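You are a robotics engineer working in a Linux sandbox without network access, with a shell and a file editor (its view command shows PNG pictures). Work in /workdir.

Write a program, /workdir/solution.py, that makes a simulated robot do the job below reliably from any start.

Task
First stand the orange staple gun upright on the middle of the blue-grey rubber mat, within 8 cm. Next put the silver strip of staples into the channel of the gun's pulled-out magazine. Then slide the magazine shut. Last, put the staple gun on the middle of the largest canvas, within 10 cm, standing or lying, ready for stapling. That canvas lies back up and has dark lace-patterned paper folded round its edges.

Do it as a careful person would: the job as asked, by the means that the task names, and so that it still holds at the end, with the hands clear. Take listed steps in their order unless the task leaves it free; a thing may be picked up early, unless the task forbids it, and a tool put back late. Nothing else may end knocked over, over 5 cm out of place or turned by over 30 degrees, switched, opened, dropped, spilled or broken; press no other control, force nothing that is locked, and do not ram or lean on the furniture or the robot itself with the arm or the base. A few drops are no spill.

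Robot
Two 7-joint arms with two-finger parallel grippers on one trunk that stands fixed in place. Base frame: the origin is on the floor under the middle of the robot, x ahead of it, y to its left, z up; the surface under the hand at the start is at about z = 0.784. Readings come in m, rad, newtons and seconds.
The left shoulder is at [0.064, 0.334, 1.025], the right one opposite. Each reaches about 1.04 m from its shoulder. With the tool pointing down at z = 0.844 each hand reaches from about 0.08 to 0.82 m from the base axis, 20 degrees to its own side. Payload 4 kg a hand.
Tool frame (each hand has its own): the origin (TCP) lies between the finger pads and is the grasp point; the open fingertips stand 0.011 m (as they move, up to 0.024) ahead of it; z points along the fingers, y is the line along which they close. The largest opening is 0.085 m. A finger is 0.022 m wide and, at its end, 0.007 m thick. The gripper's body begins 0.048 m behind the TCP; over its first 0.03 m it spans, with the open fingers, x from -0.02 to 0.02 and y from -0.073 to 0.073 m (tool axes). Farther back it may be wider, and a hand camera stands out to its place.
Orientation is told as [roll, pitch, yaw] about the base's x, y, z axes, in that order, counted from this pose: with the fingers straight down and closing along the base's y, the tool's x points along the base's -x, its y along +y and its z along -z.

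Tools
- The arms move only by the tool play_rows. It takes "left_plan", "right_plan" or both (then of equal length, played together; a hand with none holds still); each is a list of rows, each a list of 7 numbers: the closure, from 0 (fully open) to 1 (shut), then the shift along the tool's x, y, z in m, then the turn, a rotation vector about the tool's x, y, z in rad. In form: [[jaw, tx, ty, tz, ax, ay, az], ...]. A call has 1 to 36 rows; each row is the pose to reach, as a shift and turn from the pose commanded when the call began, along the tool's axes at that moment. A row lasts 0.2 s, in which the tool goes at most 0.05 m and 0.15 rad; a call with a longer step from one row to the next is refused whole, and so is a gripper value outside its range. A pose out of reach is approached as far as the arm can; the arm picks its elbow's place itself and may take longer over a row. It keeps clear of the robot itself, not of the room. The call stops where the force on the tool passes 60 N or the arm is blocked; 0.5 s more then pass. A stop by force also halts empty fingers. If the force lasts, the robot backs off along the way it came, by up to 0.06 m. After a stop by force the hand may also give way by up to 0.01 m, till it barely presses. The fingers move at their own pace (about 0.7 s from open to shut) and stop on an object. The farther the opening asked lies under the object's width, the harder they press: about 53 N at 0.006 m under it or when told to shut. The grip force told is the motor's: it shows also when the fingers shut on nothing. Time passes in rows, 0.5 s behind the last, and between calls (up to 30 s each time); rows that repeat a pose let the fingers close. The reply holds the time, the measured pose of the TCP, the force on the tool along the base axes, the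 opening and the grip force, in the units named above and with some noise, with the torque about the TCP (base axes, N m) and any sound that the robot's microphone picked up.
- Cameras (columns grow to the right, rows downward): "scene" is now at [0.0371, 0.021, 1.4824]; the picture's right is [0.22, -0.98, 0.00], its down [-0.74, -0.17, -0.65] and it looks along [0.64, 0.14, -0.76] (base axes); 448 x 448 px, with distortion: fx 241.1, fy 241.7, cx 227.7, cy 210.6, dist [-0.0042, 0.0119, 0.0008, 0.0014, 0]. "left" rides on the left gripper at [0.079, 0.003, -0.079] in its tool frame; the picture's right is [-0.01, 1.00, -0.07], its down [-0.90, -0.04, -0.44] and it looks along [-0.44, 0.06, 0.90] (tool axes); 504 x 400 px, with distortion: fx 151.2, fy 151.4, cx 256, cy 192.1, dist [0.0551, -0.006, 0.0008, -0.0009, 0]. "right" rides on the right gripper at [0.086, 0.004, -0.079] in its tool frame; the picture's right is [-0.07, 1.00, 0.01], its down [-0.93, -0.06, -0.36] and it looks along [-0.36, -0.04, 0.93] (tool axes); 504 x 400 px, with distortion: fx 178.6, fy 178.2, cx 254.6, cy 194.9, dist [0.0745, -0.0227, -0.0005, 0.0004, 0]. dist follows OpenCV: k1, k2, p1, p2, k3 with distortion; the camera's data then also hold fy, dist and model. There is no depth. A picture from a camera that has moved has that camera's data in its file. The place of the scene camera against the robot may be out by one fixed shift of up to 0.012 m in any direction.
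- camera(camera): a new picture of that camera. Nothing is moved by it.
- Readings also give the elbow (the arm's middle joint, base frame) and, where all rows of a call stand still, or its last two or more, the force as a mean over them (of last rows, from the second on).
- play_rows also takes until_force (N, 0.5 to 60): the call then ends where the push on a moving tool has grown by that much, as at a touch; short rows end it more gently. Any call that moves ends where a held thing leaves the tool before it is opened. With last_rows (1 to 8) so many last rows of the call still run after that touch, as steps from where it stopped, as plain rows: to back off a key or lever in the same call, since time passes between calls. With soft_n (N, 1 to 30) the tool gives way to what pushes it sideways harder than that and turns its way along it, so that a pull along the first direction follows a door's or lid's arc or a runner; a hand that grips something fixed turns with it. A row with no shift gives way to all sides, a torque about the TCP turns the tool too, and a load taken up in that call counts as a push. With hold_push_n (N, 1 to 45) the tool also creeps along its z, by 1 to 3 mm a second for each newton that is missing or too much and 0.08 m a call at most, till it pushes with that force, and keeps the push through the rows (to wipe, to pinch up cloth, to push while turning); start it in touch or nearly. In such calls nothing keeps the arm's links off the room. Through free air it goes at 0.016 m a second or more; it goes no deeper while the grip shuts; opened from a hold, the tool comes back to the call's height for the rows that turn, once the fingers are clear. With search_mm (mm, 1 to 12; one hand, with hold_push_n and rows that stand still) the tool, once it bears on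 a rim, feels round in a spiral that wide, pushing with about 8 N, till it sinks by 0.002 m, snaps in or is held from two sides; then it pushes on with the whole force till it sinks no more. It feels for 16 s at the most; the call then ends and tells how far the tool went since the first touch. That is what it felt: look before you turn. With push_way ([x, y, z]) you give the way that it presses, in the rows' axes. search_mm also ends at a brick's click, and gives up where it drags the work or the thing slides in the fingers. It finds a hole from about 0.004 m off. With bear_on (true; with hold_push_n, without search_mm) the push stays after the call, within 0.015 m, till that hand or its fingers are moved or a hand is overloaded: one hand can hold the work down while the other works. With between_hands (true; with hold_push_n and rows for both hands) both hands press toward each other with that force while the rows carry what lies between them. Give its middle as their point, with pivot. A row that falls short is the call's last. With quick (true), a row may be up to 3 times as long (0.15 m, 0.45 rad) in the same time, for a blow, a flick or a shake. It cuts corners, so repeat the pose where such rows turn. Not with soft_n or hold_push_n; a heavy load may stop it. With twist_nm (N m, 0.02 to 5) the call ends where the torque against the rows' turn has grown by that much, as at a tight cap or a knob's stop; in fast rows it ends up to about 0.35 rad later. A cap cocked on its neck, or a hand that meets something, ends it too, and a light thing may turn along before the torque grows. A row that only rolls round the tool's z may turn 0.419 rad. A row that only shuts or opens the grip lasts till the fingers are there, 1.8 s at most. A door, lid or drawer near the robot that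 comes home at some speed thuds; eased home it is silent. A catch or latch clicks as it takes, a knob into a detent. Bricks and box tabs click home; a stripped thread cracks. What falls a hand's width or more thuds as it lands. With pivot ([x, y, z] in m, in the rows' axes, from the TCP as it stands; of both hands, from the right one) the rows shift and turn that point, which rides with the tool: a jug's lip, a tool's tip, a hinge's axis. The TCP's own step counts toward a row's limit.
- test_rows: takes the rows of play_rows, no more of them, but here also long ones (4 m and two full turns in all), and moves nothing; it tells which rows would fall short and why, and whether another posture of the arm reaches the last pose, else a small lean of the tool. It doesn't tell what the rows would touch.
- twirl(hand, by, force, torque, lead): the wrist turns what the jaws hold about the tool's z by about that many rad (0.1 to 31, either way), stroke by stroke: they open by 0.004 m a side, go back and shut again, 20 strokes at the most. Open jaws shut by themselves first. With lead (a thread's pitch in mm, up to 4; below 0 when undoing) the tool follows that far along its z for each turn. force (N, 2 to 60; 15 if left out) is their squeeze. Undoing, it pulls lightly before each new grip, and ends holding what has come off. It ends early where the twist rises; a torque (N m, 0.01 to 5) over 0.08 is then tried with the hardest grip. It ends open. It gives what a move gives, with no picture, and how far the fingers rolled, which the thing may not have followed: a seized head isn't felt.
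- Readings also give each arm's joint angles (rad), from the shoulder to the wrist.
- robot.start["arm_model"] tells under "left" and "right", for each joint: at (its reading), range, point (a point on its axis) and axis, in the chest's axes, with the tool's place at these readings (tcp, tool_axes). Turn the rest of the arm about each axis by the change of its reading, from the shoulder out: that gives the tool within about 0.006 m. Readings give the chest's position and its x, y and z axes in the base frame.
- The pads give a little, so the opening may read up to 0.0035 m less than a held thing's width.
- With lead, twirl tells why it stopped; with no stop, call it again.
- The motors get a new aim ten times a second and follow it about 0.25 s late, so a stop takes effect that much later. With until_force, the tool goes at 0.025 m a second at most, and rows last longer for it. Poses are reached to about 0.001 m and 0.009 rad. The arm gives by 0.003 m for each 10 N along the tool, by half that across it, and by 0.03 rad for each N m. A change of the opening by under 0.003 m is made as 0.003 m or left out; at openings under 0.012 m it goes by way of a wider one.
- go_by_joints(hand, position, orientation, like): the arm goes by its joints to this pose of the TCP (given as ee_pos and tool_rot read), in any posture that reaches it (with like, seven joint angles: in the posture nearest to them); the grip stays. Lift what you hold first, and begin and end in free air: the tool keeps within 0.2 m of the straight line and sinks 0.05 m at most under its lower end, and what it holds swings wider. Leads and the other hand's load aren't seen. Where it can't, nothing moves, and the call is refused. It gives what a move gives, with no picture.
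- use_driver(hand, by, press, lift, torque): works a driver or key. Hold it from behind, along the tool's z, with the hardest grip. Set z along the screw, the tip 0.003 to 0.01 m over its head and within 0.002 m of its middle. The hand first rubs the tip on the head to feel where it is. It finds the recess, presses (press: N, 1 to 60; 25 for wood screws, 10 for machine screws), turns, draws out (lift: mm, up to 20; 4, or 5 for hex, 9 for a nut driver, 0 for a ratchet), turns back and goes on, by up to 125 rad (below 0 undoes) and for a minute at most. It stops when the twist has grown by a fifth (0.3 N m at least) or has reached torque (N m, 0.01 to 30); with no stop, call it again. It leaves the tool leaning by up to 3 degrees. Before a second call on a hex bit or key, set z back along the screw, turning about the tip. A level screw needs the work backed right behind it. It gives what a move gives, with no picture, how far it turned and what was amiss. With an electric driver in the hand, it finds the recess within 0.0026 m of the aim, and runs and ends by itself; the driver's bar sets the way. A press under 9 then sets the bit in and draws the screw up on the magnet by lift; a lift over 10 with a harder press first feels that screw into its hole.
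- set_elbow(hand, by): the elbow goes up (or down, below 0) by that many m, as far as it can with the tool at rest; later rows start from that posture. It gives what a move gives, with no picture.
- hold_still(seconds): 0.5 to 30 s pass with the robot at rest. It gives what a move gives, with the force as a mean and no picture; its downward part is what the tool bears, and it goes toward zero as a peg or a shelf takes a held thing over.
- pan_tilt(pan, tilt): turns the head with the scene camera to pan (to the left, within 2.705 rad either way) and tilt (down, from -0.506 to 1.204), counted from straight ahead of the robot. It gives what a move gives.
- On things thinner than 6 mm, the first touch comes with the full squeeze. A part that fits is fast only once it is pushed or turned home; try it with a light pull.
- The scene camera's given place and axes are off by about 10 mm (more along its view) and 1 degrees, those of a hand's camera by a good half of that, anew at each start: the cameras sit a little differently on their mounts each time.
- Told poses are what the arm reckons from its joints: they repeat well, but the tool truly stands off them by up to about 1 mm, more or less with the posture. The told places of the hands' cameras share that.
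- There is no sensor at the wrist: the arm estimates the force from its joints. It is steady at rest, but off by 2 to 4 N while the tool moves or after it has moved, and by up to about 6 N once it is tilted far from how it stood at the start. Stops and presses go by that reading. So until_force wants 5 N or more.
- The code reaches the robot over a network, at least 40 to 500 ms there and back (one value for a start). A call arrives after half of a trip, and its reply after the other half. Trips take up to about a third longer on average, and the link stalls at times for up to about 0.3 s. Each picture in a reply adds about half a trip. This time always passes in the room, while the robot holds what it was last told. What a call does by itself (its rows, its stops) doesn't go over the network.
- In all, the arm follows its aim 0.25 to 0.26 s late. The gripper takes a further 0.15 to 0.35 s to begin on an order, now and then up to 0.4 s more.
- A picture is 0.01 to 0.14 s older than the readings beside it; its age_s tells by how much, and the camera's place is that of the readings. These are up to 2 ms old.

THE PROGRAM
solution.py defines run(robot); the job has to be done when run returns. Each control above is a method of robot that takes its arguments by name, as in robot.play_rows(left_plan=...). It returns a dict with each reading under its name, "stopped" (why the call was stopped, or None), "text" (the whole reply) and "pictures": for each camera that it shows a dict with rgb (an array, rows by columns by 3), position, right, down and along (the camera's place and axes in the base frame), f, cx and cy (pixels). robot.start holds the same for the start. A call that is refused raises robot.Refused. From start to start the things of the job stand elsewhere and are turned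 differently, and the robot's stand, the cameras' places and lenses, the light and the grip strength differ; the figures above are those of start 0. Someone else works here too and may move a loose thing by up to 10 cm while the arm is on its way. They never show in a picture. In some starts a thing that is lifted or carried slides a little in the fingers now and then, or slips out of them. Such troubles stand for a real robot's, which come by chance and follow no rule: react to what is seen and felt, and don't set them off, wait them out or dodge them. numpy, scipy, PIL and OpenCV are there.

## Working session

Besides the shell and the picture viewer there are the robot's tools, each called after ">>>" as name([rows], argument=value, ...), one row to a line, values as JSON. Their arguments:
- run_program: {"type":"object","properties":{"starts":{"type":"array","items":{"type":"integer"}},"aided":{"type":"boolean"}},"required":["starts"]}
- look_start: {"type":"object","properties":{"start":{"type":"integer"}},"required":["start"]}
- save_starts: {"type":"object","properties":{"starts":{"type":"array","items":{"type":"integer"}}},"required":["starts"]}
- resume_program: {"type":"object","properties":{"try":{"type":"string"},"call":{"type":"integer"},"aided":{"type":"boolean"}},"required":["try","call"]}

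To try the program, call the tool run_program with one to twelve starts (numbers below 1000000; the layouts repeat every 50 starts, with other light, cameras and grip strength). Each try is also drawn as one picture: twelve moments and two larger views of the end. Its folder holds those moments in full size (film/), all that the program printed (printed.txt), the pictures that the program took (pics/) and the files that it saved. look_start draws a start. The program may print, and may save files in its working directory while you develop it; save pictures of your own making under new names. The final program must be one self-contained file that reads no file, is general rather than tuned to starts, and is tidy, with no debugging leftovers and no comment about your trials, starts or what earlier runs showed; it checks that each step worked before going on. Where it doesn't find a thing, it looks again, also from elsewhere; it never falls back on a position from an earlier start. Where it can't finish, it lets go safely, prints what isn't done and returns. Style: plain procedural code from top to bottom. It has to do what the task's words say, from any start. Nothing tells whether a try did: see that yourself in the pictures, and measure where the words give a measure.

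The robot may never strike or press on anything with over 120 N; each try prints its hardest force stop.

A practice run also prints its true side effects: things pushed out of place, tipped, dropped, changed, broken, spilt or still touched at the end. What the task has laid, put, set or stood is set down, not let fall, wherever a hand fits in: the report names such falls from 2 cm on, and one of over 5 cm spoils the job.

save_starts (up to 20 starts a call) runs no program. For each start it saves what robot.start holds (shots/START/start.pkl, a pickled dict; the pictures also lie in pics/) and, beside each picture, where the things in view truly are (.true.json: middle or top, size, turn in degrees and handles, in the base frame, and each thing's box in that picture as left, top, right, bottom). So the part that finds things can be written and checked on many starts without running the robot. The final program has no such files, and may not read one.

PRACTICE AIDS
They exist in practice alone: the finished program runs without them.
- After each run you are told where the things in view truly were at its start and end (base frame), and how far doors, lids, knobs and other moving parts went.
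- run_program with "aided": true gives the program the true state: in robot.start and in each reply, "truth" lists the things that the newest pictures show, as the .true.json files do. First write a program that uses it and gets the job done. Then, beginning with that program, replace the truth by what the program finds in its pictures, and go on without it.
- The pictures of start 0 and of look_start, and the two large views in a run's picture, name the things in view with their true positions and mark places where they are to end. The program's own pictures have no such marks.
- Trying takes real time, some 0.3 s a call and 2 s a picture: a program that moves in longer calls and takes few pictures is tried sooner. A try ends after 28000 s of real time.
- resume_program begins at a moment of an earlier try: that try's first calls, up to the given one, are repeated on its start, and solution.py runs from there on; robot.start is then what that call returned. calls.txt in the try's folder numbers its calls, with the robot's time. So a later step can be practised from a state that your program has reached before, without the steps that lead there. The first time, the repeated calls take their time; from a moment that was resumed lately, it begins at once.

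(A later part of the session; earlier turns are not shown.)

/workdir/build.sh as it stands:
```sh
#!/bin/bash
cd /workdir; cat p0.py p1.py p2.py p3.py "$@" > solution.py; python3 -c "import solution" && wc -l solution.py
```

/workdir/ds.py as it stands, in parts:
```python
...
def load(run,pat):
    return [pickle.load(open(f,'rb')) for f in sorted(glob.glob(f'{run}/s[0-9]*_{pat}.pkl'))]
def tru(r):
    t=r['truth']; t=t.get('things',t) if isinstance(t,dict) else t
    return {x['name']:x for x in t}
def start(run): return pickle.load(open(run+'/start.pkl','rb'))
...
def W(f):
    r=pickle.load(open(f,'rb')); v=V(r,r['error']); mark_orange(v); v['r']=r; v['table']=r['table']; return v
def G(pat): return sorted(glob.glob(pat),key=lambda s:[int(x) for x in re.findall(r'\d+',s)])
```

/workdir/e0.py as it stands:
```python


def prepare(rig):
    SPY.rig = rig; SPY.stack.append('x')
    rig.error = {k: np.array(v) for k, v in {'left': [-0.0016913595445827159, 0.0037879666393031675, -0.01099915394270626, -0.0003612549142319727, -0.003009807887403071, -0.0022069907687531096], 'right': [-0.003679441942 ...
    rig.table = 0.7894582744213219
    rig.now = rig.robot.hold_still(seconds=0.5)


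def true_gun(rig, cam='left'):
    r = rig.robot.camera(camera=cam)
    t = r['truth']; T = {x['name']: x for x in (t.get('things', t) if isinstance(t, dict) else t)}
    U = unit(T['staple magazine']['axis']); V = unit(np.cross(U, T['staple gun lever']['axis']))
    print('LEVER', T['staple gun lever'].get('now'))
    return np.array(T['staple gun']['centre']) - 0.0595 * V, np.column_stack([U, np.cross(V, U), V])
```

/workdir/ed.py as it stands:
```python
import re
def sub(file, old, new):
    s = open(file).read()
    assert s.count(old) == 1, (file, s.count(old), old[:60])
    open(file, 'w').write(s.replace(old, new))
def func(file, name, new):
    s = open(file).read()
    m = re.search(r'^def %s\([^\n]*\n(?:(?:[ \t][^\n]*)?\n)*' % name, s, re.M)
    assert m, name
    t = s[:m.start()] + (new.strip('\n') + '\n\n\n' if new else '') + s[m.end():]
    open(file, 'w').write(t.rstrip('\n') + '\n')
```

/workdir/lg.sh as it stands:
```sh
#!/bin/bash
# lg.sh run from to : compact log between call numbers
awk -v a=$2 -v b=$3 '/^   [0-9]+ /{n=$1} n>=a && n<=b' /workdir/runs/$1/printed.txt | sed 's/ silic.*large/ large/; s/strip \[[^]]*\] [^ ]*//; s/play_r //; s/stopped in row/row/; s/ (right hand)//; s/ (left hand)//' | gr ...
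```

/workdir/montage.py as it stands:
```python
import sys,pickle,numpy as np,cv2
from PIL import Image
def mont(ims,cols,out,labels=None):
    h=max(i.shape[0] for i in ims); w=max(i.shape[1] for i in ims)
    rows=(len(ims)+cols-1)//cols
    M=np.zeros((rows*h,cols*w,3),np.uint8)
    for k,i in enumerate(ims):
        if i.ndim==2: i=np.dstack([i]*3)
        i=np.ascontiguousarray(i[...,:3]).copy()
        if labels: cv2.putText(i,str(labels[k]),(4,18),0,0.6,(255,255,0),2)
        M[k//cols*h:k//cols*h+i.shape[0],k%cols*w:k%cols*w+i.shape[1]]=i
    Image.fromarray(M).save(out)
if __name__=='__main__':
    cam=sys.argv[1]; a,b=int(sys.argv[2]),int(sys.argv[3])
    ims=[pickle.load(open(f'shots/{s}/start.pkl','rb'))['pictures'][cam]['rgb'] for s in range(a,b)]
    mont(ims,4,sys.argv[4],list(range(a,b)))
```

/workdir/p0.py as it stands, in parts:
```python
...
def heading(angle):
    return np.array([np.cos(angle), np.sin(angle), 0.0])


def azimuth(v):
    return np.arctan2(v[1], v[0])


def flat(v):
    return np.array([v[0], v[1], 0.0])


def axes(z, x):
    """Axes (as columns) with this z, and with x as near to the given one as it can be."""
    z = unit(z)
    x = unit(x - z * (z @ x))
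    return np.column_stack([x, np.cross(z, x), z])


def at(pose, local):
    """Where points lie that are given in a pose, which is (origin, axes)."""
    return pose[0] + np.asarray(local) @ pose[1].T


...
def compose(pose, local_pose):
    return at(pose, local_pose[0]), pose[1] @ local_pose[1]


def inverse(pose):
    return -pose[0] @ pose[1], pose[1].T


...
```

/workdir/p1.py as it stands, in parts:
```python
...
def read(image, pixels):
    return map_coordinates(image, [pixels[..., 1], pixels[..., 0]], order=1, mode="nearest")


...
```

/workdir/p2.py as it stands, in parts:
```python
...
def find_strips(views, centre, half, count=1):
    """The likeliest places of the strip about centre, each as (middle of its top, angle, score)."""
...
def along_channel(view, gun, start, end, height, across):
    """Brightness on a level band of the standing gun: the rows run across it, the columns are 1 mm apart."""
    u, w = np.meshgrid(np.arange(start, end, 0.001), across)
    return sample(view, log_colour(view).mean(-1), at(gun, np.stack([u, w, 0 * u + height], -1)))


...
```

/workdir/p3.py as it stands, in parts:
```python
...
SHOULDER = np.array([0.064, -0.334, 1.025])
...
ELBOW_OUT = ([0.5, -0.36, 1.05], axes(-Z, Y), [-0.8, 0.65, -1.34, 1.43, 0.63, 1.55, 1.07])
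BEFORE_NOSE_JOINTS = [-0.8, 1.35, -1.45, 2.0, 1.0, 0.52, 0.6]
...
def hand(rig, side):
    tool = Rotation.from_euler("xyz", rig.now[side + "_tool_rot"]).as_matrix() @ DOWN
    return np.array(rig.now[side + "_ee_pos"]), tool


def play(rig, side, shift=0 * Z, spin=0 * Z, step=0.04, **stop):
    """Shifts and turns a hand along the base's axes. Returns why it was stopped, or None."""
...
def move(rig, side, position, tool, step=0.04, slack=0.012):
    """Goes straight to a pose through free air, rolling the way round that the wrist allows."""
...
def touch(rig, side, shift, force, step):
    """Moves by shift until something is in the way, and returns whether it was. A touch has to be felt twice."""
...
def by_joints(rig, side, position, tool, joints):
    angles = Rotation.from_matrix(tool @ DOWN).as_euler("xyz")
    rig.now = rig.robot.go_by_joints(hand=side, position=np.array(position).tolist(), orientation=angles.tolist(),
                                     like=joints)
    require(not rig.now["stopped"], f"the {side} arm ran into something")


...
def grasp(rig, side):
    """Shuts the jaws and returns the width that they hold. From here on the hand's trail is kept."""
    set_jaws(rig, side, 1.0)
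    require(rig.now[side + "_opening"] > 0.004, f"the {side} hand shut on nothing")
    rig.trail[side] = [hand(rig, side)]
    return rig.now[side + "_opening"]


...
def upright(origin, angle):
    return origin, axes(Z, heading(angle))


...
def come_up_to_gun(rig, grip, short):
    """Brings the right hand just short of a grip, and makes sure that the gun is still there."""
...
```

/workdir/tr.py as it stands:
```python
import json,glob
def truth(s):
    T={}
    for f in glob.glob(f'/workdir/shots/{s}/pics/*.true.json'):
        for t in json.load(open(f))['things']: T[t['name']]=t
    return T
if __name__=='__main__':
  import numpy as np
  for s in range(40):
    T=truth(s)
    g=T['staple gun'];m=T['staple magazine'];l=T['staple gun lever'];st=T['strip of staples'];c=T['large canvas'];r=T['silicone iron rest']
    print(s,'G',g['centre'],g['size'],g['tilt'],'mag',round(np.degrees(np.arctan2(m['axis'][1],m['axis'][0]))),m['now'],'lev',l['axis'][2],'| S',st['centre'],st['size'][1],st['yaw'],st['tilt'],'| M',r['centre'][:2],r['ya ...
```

>>> resume_program(try="020_start5", call=158, aided=true)

```text
start 5: the program ran to its end; ended at 490 s after 134 calls; force stops 0; side effects: none; picture: runs/022_start5/film.png
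truly, at the start (base frame, m): staple gun middle [0.54, -0.257, 0.804], turned 163.0 degrees; iron rest top [0.397, -0.047, 0.795], turned 103.0 degrees; strip of staples middle [0.466, 0.155, 0.793], turned 171.0 degrees; staple channel top [0.488, -0.11, 0.807], turned 163.0 degrees; staple magazine middle [0.493, -0.093, 0.807], slid to 0.0949 (shut 0.0, open 0.095); large canvas middle [0.982, 0.049, 0.798], turned 93.0 degrees; staple gun lever middle [0.617, -0.254, 0.802], turned to -0.0 degrees (shut 0.0, open 27.0); silicone iron rest middle [0.397, -0.047, 0.792], turned 103.0 degrees
truly, at the end (base frame, m): staple gun middle [0.398, -0.092, 0.854], turned 1.0 degrees; iron rest top [0.397, -0.046, 0.795], turned 103.0 degrees; staple channel top [0.397, -0.041, 0.798], turned 1.0 degrees; staple magazine middle [0.397, -0.024, 0.803], slid to 0.0 (shut 0.0, open 0.095); large canvas middle [0.982, 0.049, 0.798], turned 93.0 degrees; staple gun lever middle [0.398, -0.086, 0.931], turned to -0.0 degrees (shut 0.0, open 27.0); silicone iron rest middle [0.397, -0.046, 0.792], turned 103.0 degrees; claw hammer middle [0.72, 0.351, 0.804], turned 5.0 degrees; staple lifter middle [0.664, 0.456, 0.8], turned -10.0 degrees; pencil middle [0.848, 0.491, 0.793], turned -7.0 degrees; staple box middle [0.61, 0.555, 0.799], turned -112.0 degrees; ruler middle [0.975, 0.418, 0.791], turned 2.0 degrees; old canvas middle [0.857, 0.628, 0.797], turned -95.0 degrees; spring clamp middle [1.047, 0.352, 0.801], turned -10.0 degrees
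truly, parts that move: staple magazine slides from 0 (shut) to 95 (open) mm: 94.9 at the start, 0 to 94.9 on the way, 0 at the end; staple gun lever turns from 0 (shut) to 27 (open) degrees: -0 at the start, -0 to -0 on the way, -0 at the end
```

```bash
cd /workdir && grep -E "^(GRIP|RES|Setback)" runs/022_start5/printed.txt; grep LEVER runs/022_start5/printed.txt | sort | uniq -c
```

```text
GRIP -0.068 0.065 22
RES grasp [-0.0688  0.0007  0.0677] dip 22.4 open 0.0277
RES slow lift [-0.0695 -0.0004  0.0669] dip 21.0 open 0.0277
RES wait [-0.0695 -0.0004  0.0669] dip 21.0 open 0.0277
RES shake 0.025 [-0.0694  0.0002  0.0659] dip 20.4 open 0.0277
RES shake 0.049 [-0.0698 -0.      0.0665] dip 19.8 open 0.0277
GRIP -0.02 0.124 32
RES grasp [-0.0215  0.0002  0.1241] dip 32.0 open 0.0248
RES slow lift [-0.0215  0.0003  0.124 ] dip 32.2 open 0.0248
RES wait [-0.0221  0.0003  0.1238] dip 31.6 open 0.0248
RES shake 0.025 [-0.0215 -0.0003  0.1237] dip 31.6 open 0.0248
RES shake 0.049 [-0.0219  0.0004  0.1327] dip 28.7 open 0.0205
GRIP -0.012 0.128 25
RES grasp [-0.0132 -0.0003  0.1284] dip 25.1 open 0.0205
RES slow lift [-0.0133 -0.      0.1284] dip 25.2 open 0.0205
RES wait [-0.0133 -0.      0.1284] dip 25.2 open 0.0205
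RES shake 0.025 [-0.0128  0.0001  0.1279] dip 25.2 open 0.0205
RES shake 0.049 [-0.0123  0.0003  0.1283] dip 25.1 open 0.0205
GRIP -0.03 0.114 40
RES grasp [-0.0316  0.      0.1132] dip 40.3 open 0.0274
RES slow lift [-0.0372 -0.0004  0.1141] dip 24.6 open 0.0263
RES wait [-0.038  -0.0003  0.1147] dip 24.1 open 0.0263
RES shake 0.025 [-0.0379 -0.0004  0.1137] dip 23.4 open 0.0263
RES shake 0.049 [-0.0388  0.0003  0.1131] dip 21.5 open 0.0263
     29 LEVER -0.0
```

```bash
cd /workdir && cat > e4.py <<'E'

def do_job(rig):
    prepare(rig)
    rig.gun = true_gun(rig)
    rig.gun = upright(rig.gun[0], azimuth(rig.gun[1][:, 0]))
    dip = 25
    grip = np.array([-0.012, 0, 0.128]), axes([np.cos(np.radians(dip)), 0, -np.sin(np.radians(dip))], Z)
    position, tool = compose(rig.gun, grip)
    by_joints(rig, "right", *ELBOW_OUT)
    by_joints(rig, "right", position - 0.14 * tool[:, 2], tool, BEFORE_NOSE_JOINTS)
    rig.jaw['right'] = 0.2
    come_up_to_gun(rig, grip, 0.12)
    touch(rig, "right", at(rig.gun, grip[0]) - hand(rig, "right")[0], 10, 0.005)
    grasp(rig, 'right'); rig.grip = compose(inverse(true_gun(rig)), hand(rig, 'right'))
    def report(w):
        g = true_gun(rig); gr = compose(inverse(g), hand(rig, 'right'))
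        print('RES', w, gr[0], 'dip %.1f' % np.degrees(np.arcsin(-gr[1][2, 2])), 'open', rig.now['right_opening'])
    report('grasp')
    play(rig, 'right', 0.1 * Z, step=0.01); report('slow lift')
    out = np.radians(22)
    for off in (20, 0, -15):
        for r in (0.9, 0.94, 0.95, 0.96, 0.97, 0.98, 0.99):
            tool = axes(Z, heading(out + np.radians(off))) @ grip[1]
            p = flat(SHOULDER) + r * heading(out) + (rig.table + 0.23) * Z
            try: move(rig, 'right', p, tool, step=0.02, slack=1)
            except Setback as e: print('RES', e)
            miss = hand(rig, 'right')[0] - p
            print('RES', off, r, miss, 'wrist %.3f' % norm(p - 0.31 * tool[:, 2] - SHOULDER), rig.now['right_joint angles'], rig.now['right_elbow'][2])
            if norm(miss) > 0.01: break
        report('far')
_dj = do_job
def do_job(rig):
    try: _dj(rig)
    except Setback as e: print('Setback', e)
E
./build.sh dbg.py e0.py e4.py
python3 - <<'E'
import tr,numpy as np
for s in range(40):
    c=tr.truth(s)['large canvas']; d=np.array(c['centre'][:2])-[0.064,-0.334]
    o=np.degrees(np.arctan2(d[1],d[0]))
    print(s,'%.3f'%np.hypot(*d),'out %.0f'%o,'diag-out %.0f'%((c['yaw']-o)%90-45),c['size'][0],end=' | ')
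E
```

```text
1229 solution.py
0 0.992 out 31 diag-out 22 0.305 | 1 0.921 out 23 diag-out 18 0.305 | 2 0.999 out 29 diag-out 13 0.305 | 3 0.710 out 15 diag-out 37 0.305 | 4 0.843 out 24 diag-out -42 0.305 | 5 0.995 out 23 diag-out 25 0.305 | 6 0.922 out 19 diag-out 37 0.305 | 7 0.884 out 23 diag-out 23 0.305 | 8 0.945 out 29 diag-out 24 0.305 | 9 0.749 out 16 diag-out 26 0.305 | 10 0.887 out 30 diag-out 40 0.305 | 11 0.921 out 19 diag-out 17 0.305 | 12 0.832 out 19 diag-out -0 0.305 | 13 0.859 out 29 diag-out 28 0.305 | 14 0.884 out 18 diag-out 21 0.305 | 15 0.799 out 23 diag-out 10 0.305 | 16 0.799 out 19 diag-out 26 0.305 | 17 0.823 out 18 diag-out 24 0.305 | 18 0.813 out 30 diag-out 19 0.305 | 19 0.821 out 27 diag-out 4 0.305 | 20 0.835 out 21 diag-out 26 0.305 | 21 0.848 out 31 diag-out 31 0.305 | 22 0.887 out 24 diag-out 6 0.305 | 23 0.838 out 23 diag-out -1 0.305 | 24 0.701 out 24 diag-out 17 0.305 | 25 0.847 out 22 diag-out 32 0.305 | 26 0.830 out 22 diag-out 13 0.305 | 27 0.837 out 27 diag-out -42 0.305 | 28 0.792 out 30 diag-out -2 0.305 | 29 0.814 out 30 diag-out 33 0.305 | 30 0.845 out 17 diag-out 17 0.305 | 31 0.833 out 18 diag-out 31 0.305 | 32 0.895 out 21 diag-out 15 0.305 | 33 0.964 out 26 diag-out 34 0.305 | 34 0.829 out 30 diag-out -31 0.305 | 35 0.920 out 27 diag-out -2 0.305 | 36 0.749 out 26 diag-out 12 0.305 | 37 0.795 out 22 diag-out 27 0.305 | 38 0.932 out 23 diag-out 12 0.305 | 39 0.885 out 24 diag-out 38 0.305 | 
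```

>>> resume_program(try="020_start5", call=158, aided=true)

```text
start 5: the program ran to its end; ended at 334 s after 27 calls; force stops 0; side effects: gun lever is still touched; picture: runs/023_start5/film.png
truly, at the start (base frame, m): staple gun middle [0.54, -0.257, 0.804], turned 163.0 degrees; iron rest top [0.397, -0.047, 0.795], turned 103.0 degrees; strip of staples middle [0.466, 0.155, 0.793], turned 171.0 degrees; staple channel top [0.488, -0.11, 0.807], turned 163.0 degrees; staple magazine middle [0.493, -0.093, 0.807], slid to 0.0949 (shut 0.0, open 0.095); large canvas middle [0.982, 0.049, 0.798], turned 93.0 degrees; staple gun lever middle [0.617, -0.254, 0.802], turned to -0.0 degrees (shut 0.0, open 27.0); silicone iron rest middle [0.397, -0.047, 0.792], turned 103.0 degrees
truly, at the end (base frame, m): staple gun middle [0.973, 0.027, 0.85], turned -83.0 degrees; iron rest top [0.397, -0.047, 0.795], turned 103.0 degrees; staple channel top [1.024, 0.031, 0.794], turned -83.0 degrees; staple magazine middle [1.041, 0.034, 0.799], slid to 0.0 (shut 0.0, open 0.095); large canvas middle [0.982, 0.049, 0.798], turned 93.0 degrees; staple gun lever middle [0.979, 0.03, 0.927], turned to -0.0 degrees (shut 0.0, open 27.0); black lace paper middle [0.98, 0.051, 0.794], its own corners [[1.141, -0.078, 0.806], [1.118, 0.209, 0.811], [0.822, 0.196, 0.789], [0.835, -0.092, 0.808]], 86% lying open; claw hammer middle [0.72, 0.351, 0.804], turned 5.0 degrees; staple lifter middle [0.664, 0.456, 0.8], turned -10.0 degrees; brush water glass middle [1.245, 0.042, 0.835], turned -71.0 degrees; lid middle [1.248, -0.075, 0.863], turned -77.0 degrees; paste dish middle [1.134, -0.208, 0.804], turned -64.0 degrees; small acrylic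 tin middle [1.248, -0.075, 0.825], turned -77.0 degrees; pencil middle [0.848, 0.491, 0.793], turned -7.0 degrees; staple box middle [0.61, 0.555, 0.799], turned -112.0 degrees; spring clamp middle [1.047, 0.352, 0.801], turned -10.0 degrees
truly, parts that move: staple magazine slides from 0 (shut) to 95 (open) mm: 94.9 at the start, 0 to 94.9 on the way, 0 at the end; staple gun lever turns from 0 (shut) to 27 (open) degrees: -0 at the start, -0 to -0 on the way, -0 at the end
```

```bash
cd /workdir && grep -E "^(GRIP|RES|Setback|> come)" runs/023_start5/printed.txt; grep LEVER runs/023_start5/printed.txt | sort | uniq -c; ./lg.sh 023_start5 1 16 200 | grep -v -E "LEVER|^RES"
```

```text
> come_up_to_gun/fit_resting_gun (([ 0.3905 -0.069   0.7952] rpy[ 0.1  0.2 91.9]) 0.9283) 0.0s
RES grasp [-0.0127 -0.0001  0.1276] dip 24.9 open 0.0205
RES slow lift [-0.0124  0.0006  0.1283] dip 25.0 open 0.0205
RES 20 0.9 [ 0.0007 -0.0001  0.0008] wrist 0.655 [-0.101, 1.185, -1.044, 0.904, 0.714, 0.312, 0.248] 1.1881
RES 20 0.94 [-0.0004 -0.0006 -0.0009] wrist 0.694 [-0.005, 1.288, -1.138, 0.635, 0.695, 0.449, 0.401] 1.1471
RES 20 0.95 [-0.0001 -0.0004 -0.0005] wrist 0.704 [0.037, 1.312, -1.159, 0.531, 0.686, 0.508, 0.454] 1.1379
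RES 20 0.96 [ 0.0005  0.0004 -0.0116] wrist 0.714 [0.082, 1.356, -1.19, 0.415, 0.67, 0.562, 0.515] 1.1198
RES far [-0.0132 -0.0003  0.1372] dip 24.4 open 0.0205
RES 0 0.9 [ 0.     -0.0028 -0.0003] wrist 0.632 [0.358, 0.92, -0.028, 1.079, 0.407, 0.01, -0.38] 1.28
RES 0 0.94 [-0.0008  0.0043  0.0153] wrist 0.671 [0.319, 1.026, -0.176, 0.817, 0.513, 0.175, -0.384] 1.2429
RES far [-0.014   0.0006  0.1283] dip 24.4 open 0.0205
RES -15 0.9 [ 0.0006 -0.002  -0.0036] wrist 0.645 [0.703, 0.99, 0.524, 1.023, 0.37, 0.14, -0.867] 1.2531
RES -15 0.94 [-0.0009  0.0021 -0.0002] wrist 0.684 [0.606, 1.084, 0.387, 0.747, 0.358, 0.305, -0.777] 1.2202
RES -15 0.95 [ 0.0006 -0.0006 -0.0006] wrist 0.694 [0.585, 1.114, 0.367, 0.675, 0.351, 0.333, -0.761] 1.2079
RES -15 0.96 [-0.0001 -0.0005 -0.0069] wrist 0.704 [0.56, 1.159, 0.33, 0.574, 0.344, 0.401, -0.716] 1.1908
RES the right hand ran into something
RES -15 0.97 [-0.0051 -0.0019 -0.0929] wrist 0.714 [0.545, 1.288, 0.314, 0.487, 0.33, 0.436, -0.7] 1.14
RES far [-0.0145 -0.      0.1361] dip 29.9 open 0.0209
      7 LEVER -0.0
   2 pic left TRUE ([ 0.393  -0.068   0.7945] rpy[ 0.   0.  91.1]) large [0.982, 0.049, 0.798] 93.0/0
   3 go_by_ R t294 [0.5, -0.3597, 1.0502] F[-0.1, 1.0, -1.2] o0.0853/0 q[-0.78  0.63 -1.3   1.43  0.6   1.53  1.1 ] el1.37   
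   4 go_by_ R t297 [0.3954, -0.2067, 0.9817] F[0.7, 2.8, -2.0] o0.0853/0 q[-1.19  1.53 -1.8   2.05  0.6   0.93  0.93] el1.05   
   5 R t298 [0.3953, -0.1886, 0.9737] F[0.8, 0.6, -2.4] o0.0684/0 q[-1.15  1.52 -1.77  2.07  0.62  0.87  0.91] el1.05   
   7 pic right TRUE ([ 0.393  -0.068   0.7945] rpy[ 0.   0.  91.1]) large [0.982, 0.049, 0.798] 93.0/0
> come_up_to_gun/fit_resting_gun (([ 0.3905 -0.069   0.7952] rpy[ 0.1  0.2 91.9]) 0.9283) 0.0s
   8 R t305 [0.392, -0.0807, 0.9231] F[0.3, 1.6, -2.5] o0.0684/0 q[-0.9   1.45 -1.52  2.19  0.81  0.44  0.77] el1.08 10  
   9 R t307 [0.3917, -0.0807, 0.9231] F[1.1, 1.1, -1.9] o0.0205/20 q[-0.9   1.46 -1.53  2.19  0.83  0.44  0.75] el1.08   
   10 pic left TRUE ([ 0.3926 -0.068   0.7955] rpy[-0.6  0.  91.1]) large [0.982, 0.049, 0.798] 93.0/0
   11 pic left TRUE ([ 0.3926 -0.068   0.7955] rpy[-0.6  0.  91.1]) large [0.982, 0.049, 0.798] 93.0/0
   12 R t311 [0.391, -0.0804, 1.0228] F[-0.4, 2.7, -7.9] o0.0205/20 q[-0.91  1.31 -1.77  2.12  0.64  0.58  0.68] el1.14   
   13 pic left TRUE ([ 0.3926 -0.068   0.8945] rpy[-0.6  0.  91.1]) large [0.982, 0.049, 0.798] 93.0/0
   14 R t317 [0.8992, 0.003, 1.0203] F[1.4, 2.2, -5.2] o0.0205/21 q[-0.1   1.18 -1.04  0.9   0.71  0.31  0.25] el1.19   
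   15 R t318 [0.9352, 0.0175, 1.0186] F[0.9, 1.5, -5.6] o0.0205/20 q[-0.    1.29 -1.14  0.64  0.7   0.45  0.4 ] el1.15   
   16 R t320 [0.9447, 0.0215, 1.019] F[1.3, 1.4, -6.6] o0.0205/19 q[ 0.04  1.31 -1.16  0.53  0.69  0.51  0.45] el1.14   
```

```bash
cd /workdir && cat xkin.py | head -30; cat > t31.py <<'E'
import pickle,numpy as np
from scipy.spatial.transform import Rotation as R
np.set_printoptions(precision=3,suppress=True)
s=pickle.load(open('runs/020_start5/start.pkl','rb')); M=s['arm_model']['right']
J=M['joints'] if 'joints' in M else M
def fk(q):
    T=np.eye(3);t=np.zeros(3);P=[];A=[]
    for j,a in zip(J,q):
        p=T@np.array(j['point'])+t; ax=T@np.array(j['axis']); P.append(p);A.append(ax)
        r=R.from_rotvec(ax*(a-j['at'])).as_matrix(); T=r@T; t=r@(t-p)+p
    return np.array(P),np.array(A),T@np.array(M['tcp'])+t
def tq(q,ahead):
    P,A,tcp=fk(q); S,E,W=P[1],P[3],P[5]
    u=lambda v:v/np.linalg.norm(v)
    z=u(tcp-W); f=u(z*[1,1,0])
    ms=[(1.164,S+0.1*u(E-S)),(1.164,S+0.328*u(E-S)),(0.93,E+0.0755*u(W-E)),(0.678,E+0.272*u(W-E)),(0.678,W+0.045*z),(0.5,W+0.136*z),(1.05,W+0.222*z),(0.62,tcp+ahead*f)]
    m=sum(np.cross(p-S,[0,0,-9.81*k]) for k,p in ms)
    return '%.2f (all %.2f) tcp %.3f wrist %.3f'%(m@A[1],np.linalg.norm(m),np.hypot(*(tcp-[.064,-.334,0])[:2]),np.linalg.norm(W-S))
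if __name__=='__main__':
  for n,q,a in [('sag side',[0.42,1.44,0.37,0.75,0.29,-0.71,-1.74],0.013),('ok183',[-0.04,1.61,-1.68,0.88,-0.66,-0.35,2.31],0.05),
  ('ok .95',[0.037,1.312,-1.159,0.531,0.686,0.508,0.454],.01),('sag .96',[0.082,1.345,-1.19,0.415,0.67,0.562,0.515],.01),('ok .94',[-0.005,1.288,-1.138,0.635,0.695,0.449,0.401],.01),
  ('ok -15 .95',[0.585,1.114,0.367,0.675,0.351,0.333,-0.761],.01),('sag -15 .96',[0.56,1.152,0.33,0.574,0.344,0.401,-0.716],.01)]:
    print(n,tq(q,a))
E
python3 t31.py; grep -h -A1 -E "o0.02[5-8][0-9]/" runs/02*/printed.txt | grep -c . 
```

```text
def rot(axis, a):
    x, y, z = axis
    K = np.array([[0, -z, y], [z, 0, -x], [-y, x, 0]])
    return np.eye(3) + np.sin(a) * K + (1 - np.cos(a)) * K @ K
def load_arms(start):
    c = np.array(start['chest position']); S['arm'] = {}
    for h, m in start['arm_model'].items():
        S['arm'][h] = dict(at=np.array(m['at']), lim=np.array(m['range']), pt=np.array(m['point']) + c,
            ax=np.array([unit(a) for a in m['axis']]), tcp=np.array(m['tcp']) + c, R=np.array(m['tool_axes']).T)
def fk(h, q):
    m = S['arm'][h]; R = np.eye(3); t = np.zeros(3); P = []; A = []
    for i in range(7):
        p = R @ m['pt'][i] + t; P.append(p); A.append(R @ m['ax'][i])
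        R = R @ rot(m['ax'][i], q[i] - m['at'][i]); t = p - R @ m['pt'][i]
    return R @ m['tcp'] + t, R @ m['R'], np.array(P), np.array(A)
def ik(h, p, R, q0, it=60):
    lim = S['arm'][h]['lim']; q = np.array(q0, float)
    for _ in range(it):
        t, Q, P, A = fk(h, q)
        e = np.r_[p - t, 0.3 * cv2.Rodrigues(R @ Q.T)[0].ravel()]
        if np.linalg.norm(e) < 2e-4: return q
        J = np.vstack([np.cross(A, t - P).T, 0.3 * A.T])
        d = J.T @ np.linalg.solve(J @ J.T + 1e-4 * np.eye(6), e)
        q = np.clip(q + d * min(1, 0.5 / np.abs(d).max()), lim[:, 0], lim[:, 1])
    return None
def byj(h, p, R, like=None):
    kw = {} if like is None else dict(like=[float(x) for x in like])
    r = S['r'] = S['robot'].go_by_joints(hand=h, position=[float(x) for x in p], orientation=[float(x) for x in Rot.from_matrix(R @ DOWN).as_euler('xyz')], **kw)
    print('byj', r['time_s'], pose(h)[0] - p, like, r[h + '_joint angles'], r['stopped'], r[h + '_elbow'], r[h + '_ft_force'], r[h + '_wrist_torque'])
def tell(pic=False):
487Traceback (most recent call last):
  File "/workdir/t31.py", line 23, in <module>
    print(n,tq(q,a))
            ~~^^^^^
  File "/workdir/t31.py", line 13, in tq
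    P,A,tcp=fk(q); S,E,W=P[1],P[3],P[5]
            ~~^^^
  File "/workdir/t31.py", line 9, in fk
    p=T@np.array(j['point'])+t; ax=T@np.array(j['axis']); P.append(p);A.append(ax)
                 ~^^^^^^^^^
TypeError: string indices must be integers, not 'str'
```

```bash
cd /workdir && python3 - <<'E'
from ed import *
sub('t31.py',"J=M['joints'] if 'joints' in M else M","J=[dict(point=p,axis=a,at=t) for p,a,t in zip(M['point'],M['axis'],M['at'])]")
E
python3 t31.py; cat > t32.py <<'E'
import glob,re,numpy as np
# gun weight per run: Fz while carrying
for f in sorted(glob.glob('runs/0*/printed.txt')):
    z=[float(m[1]) for m in re.finditer(r' R t\d+ \[.*?\] F\[.*?, .*?, (.*?)\] o0.02[0-8]',open(f).read())]
    z=[x for x in z if -10<x<-4]
    if len(z)>5: print(f.split('/')[1], np.median(z), end=' | ')
E
python3 t32.py
```

```text
sag side 37.38 (all 37.42) tcp 0.976 wrist 0.686
ok183 34.87 (all 36.66) tcp 0.957 wrist 0.665
ok .95 35.97 (all 36.88) tcp 0.950 wrist 0.709
sag .96 36.75 (all 37.40) tcp 0.961 wrist 0.719
ok .94 35.20 (all 36.37) tcp 0.939 wrist 0.698
ok -15 .95 36.03 (all 36.30) tcp 0.951 wrist 0.695
sag -15 .96 36.61 (all 36.81) tcp 0.960 wrist 0.706
012_start0 -5.1 | 012_start2 -4.8 | 016_start0 -5.25 | 016_start3 -5.85 | 016_start5 -6.45 | 017_start14 -5.5 | 017_start19 -6.6 | 017_start5 -5.800000000000001 | 020_start14 -5.2 | 020_start15 -6.1 | 020_start22 -4.3 | 020_start33 -6.7 | 020_start5 -6.3 | 021_start5 -6.1 | 022_start5 -5.8 | 023_start5 -6.300000000000001 | 
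```

```bash
cd /workdir && cat t30.py; python3 t30.py 2>&1 | cut -c1-260 | head -60
```

```text
exec(open('/workdir/ds.py').read())
import sys
for run in (G(sys.argv[1]) if len(sys.argv)>1 else RUNS+G('runs/01[26]_*')+G('runs/020_*')):
    out=[];F=0;last=None
    for f in G(run+'/s[0-9]*.pkl'):
        r=pickle.load(open(f,'rb'))
        if 'truth' not in r or not(0.02<r['right_opening']<0.032 and r['right_finger_force']>10): continue
        try: g=gun_t(r)
        except KeyError: continue
        gr=compose(inverse(g),tool_of(r,'right')); F=r['right_finger_force']
        if gr[0][0]<-0.028 : s='H%.0f,%.0f/%.0f'%(gr[0][0]*1000,gr[0][2]*1000,np.degrees(np.arcsin(-gr[1][2,2])))
        else: s='h%.0f,%.0f/%.0f'%(gr[0][0]*1000,gr[0][1]*1000,np.degrees(np.arcsin(-gr[1][2,2])))
        if last is None or norm(last[0]-gr[0])>0.0025 or norm(turn_of(last[1].T@gr[1]))>0.04: out.append(s); last=gr
        else: out[-1]+='.'
    print(run[5:],'F%.0f'%F,' '.join(out))
010_start1 F80 h8,13/0 H-68,64/22..............
009_start2 F91 h8,13/0
010_start3 F78 h7,26/3 H-68,65/22..............
009_start4 F96 h14,17/1
009_start5 F20 h9,12/1
009_start6 F24 h7,15/1
010_start7 F89 h8,13/0 H-68,65/22..............
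010_start8 F77 h13,13/0 H-68,65/22........... H-68,67/19..
010_start9 F42 h9,13/1 H-68,65/22..............
010_start10 F34 h8,13/1 H-68,65/22..............
011_start11 F26 h8,13/0
011_start12 F21 h9,13/0 H-67,65/22..............
011_start13 F25 h8,13/1 H-69,65/22........... H-73,60/7..
011_start14 F23 h5,13/1 H-68,65/22........... H-69,62/13..
011_start15 F66 h8,14/0 H-68,64/22..............
011_start16 F32 h8,14/0 H-68,65/22..............
011_start17 F23 h8,11/1 H-68,65/22................
011_start18 F83 h9,14/-0 H-68,65/22..............
011_start19 F64 h8,14/0 H-67,65/22..............
011_start20 F50 h9,13/-0 H-69,66/22........... H-69,67/12..
011_start21 F84 h9,12/-0 H-68,64/22........... H-70,67/22. H-70,65/22
011_start22 F78 h8,13/1 H-68,64/22..............
012_start0 F53 h9,16/2... H-69,65/22.... H-67,62/22...... H-69,65/22...................... H-67,62/21.... H-69,65/22.................................................... H-68,63/20..... H-69,66/22........................................
012_start2 F90 h8,18/-0... H-71,66/22......
016_start0 F53 h9,18/1... H-70,65/22....
016_start3 F78 h9,16/-0.. h13,17/-0. H-69,66/22....
016_start5 F20 h6,18/2 h8,18/1... H-73,60/6... H-69,65/21....
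016_start10 F34 h8,16/-1... H-70,67/22......
020_start5 F20 h8,20/2 h6,20/3.. H-74,63/9.. H-67,54/-20...
020_start14 F23 h7,18/2... H-71,65/13........
020_start15 F66 h8,15/-2... H-69,64/22.....
020_start22 F78 h8,17/0... H-70,65/22....
020_start29 F83 h7,19/-2... H-70,66/22.. H-69,66/17..
020_start33 F25 h7,17/1... H-69,65/22....
```

```bash
cd /workdir && cat > t33.py <<'E'
exec(open('/workdir/ds.py').read())
import sys
def profile(views, middle, way, table, hs):
    out=[]
    for h in hs:
        pose=(flat(middle)+table*Z, axes(Z,way))
        P=[]
        for v in views:
            g,_=along_channel(v,pose,-0.038,0.038,h,np.arange(-0.003,0.0031,0.001))
            f=gaussian_filter(g,0.7)-gaussian_filter(g,(0.7,3))
            P.append(np.tanh(f/0.05).ravel())
        out.append(np.corrcoef(*P)[0,1])
    return np.array(out)
hs=np.arange(-0.006,0.0161,0.001)
for run in G(sys.argv[1] if len(sys.argv)>1 else 'runs/0[12]*'):
    fs=G(run+'/s*_hover_over_strip.pkl')
    n=lambda f:int(re.findall(r's(\d+)_h',f)[0])
    for a,b in zip(fs,fs[1:]):
        if n(b)-n(a)!=3: continue
        try: va,vb=W(a),W(b)
        except KeyError: continue
        T=tru(vb['r'])['strip of staples'] if 'truth' in vb['r'] else None
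        m,an,sc=find_strips([vb],flat(vb['tcp'])+(vb['table']+0.008)*Z,0.02)[0]
        p=profile([va,vb],m,heading(an),vb['table'],hs)
        print(run[5:],T and (T['tilt'],'tab err %.1f'%(1000*(T['foot_top_z'][0]-vb['table']))),'best h %.0f'%(1000*hs[p.argmax()]),'%.2f'%p.max(),' at 1: %.2f at 8: %.2f'%(p[7],p[14]))
E
python3 t33.py
```

```text
012_start2 (0, 'tab err -0.7') best h 8 0.94  at 1: 0.19 at 8: 0.94
016_start0 (0, 'tab err -0.5') best h 8 0.83  at 1: 0.10 at 8: 0.83
016_start3 (0, 'tab err 0.2') best h 7 0.94  at 1: 0.44 at 8: 0.91
016_start5 (0, 'tab err -0.4') best h 9 0.87  at 1: 0.37 at 8: 0.86
016_start10 (0, 'tab err -0.2') best h 7 0.87  at 1: 0.13 at 8: 0.85
017_start3 (0, 'tab err 0.1') best h -1 0.41  at 1: 0.39 at 8: 0.18
017_start3 (0, 'tab err 0.1') best h 8 0.92  at 1: 0.13 at 8: 0.92
017_start5 (0, 'tab err -0.6') best h 8 0.80  at 1: 0.37 at 8: 0.80
017_start14 (0, 'tab err 0.7') best h 6 0.91  at 1: 0.39 at 8: 0.78
017_start19 (0, 'tab err 0.3') best h 7 0.70  at 1: 0.39 at 8: 0.69
020_start5 (0, 'tab err -0.5') best h 8 0.74  at 1: 0.43 at 8: 0.74
020_start14 (0, 'tab err 0.3') best h 8 0.89  at 1: 0.04 at 8: 0.89
020_start14 (180, 'tab err 0.3') best h 0 0.78  at 1: 0.74 at 8: -0.09
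020_start15 (0, 'tab err 0.2') best h 9 0.90  at 1: 0.02 at 8: 0.88
020_start22 (0, 'tab err -0.2') best h 9 0.70  at 1: -0.09 at 8: 0.68
020_start29 (0, 'tab err -1.1') best h 7 0.95  at 1: 0.74 at 8: 0.92
020_start33 (0, 'tab err -0.1') best h 8 0.85  at 1: 0.42 at 8: 0.85
```

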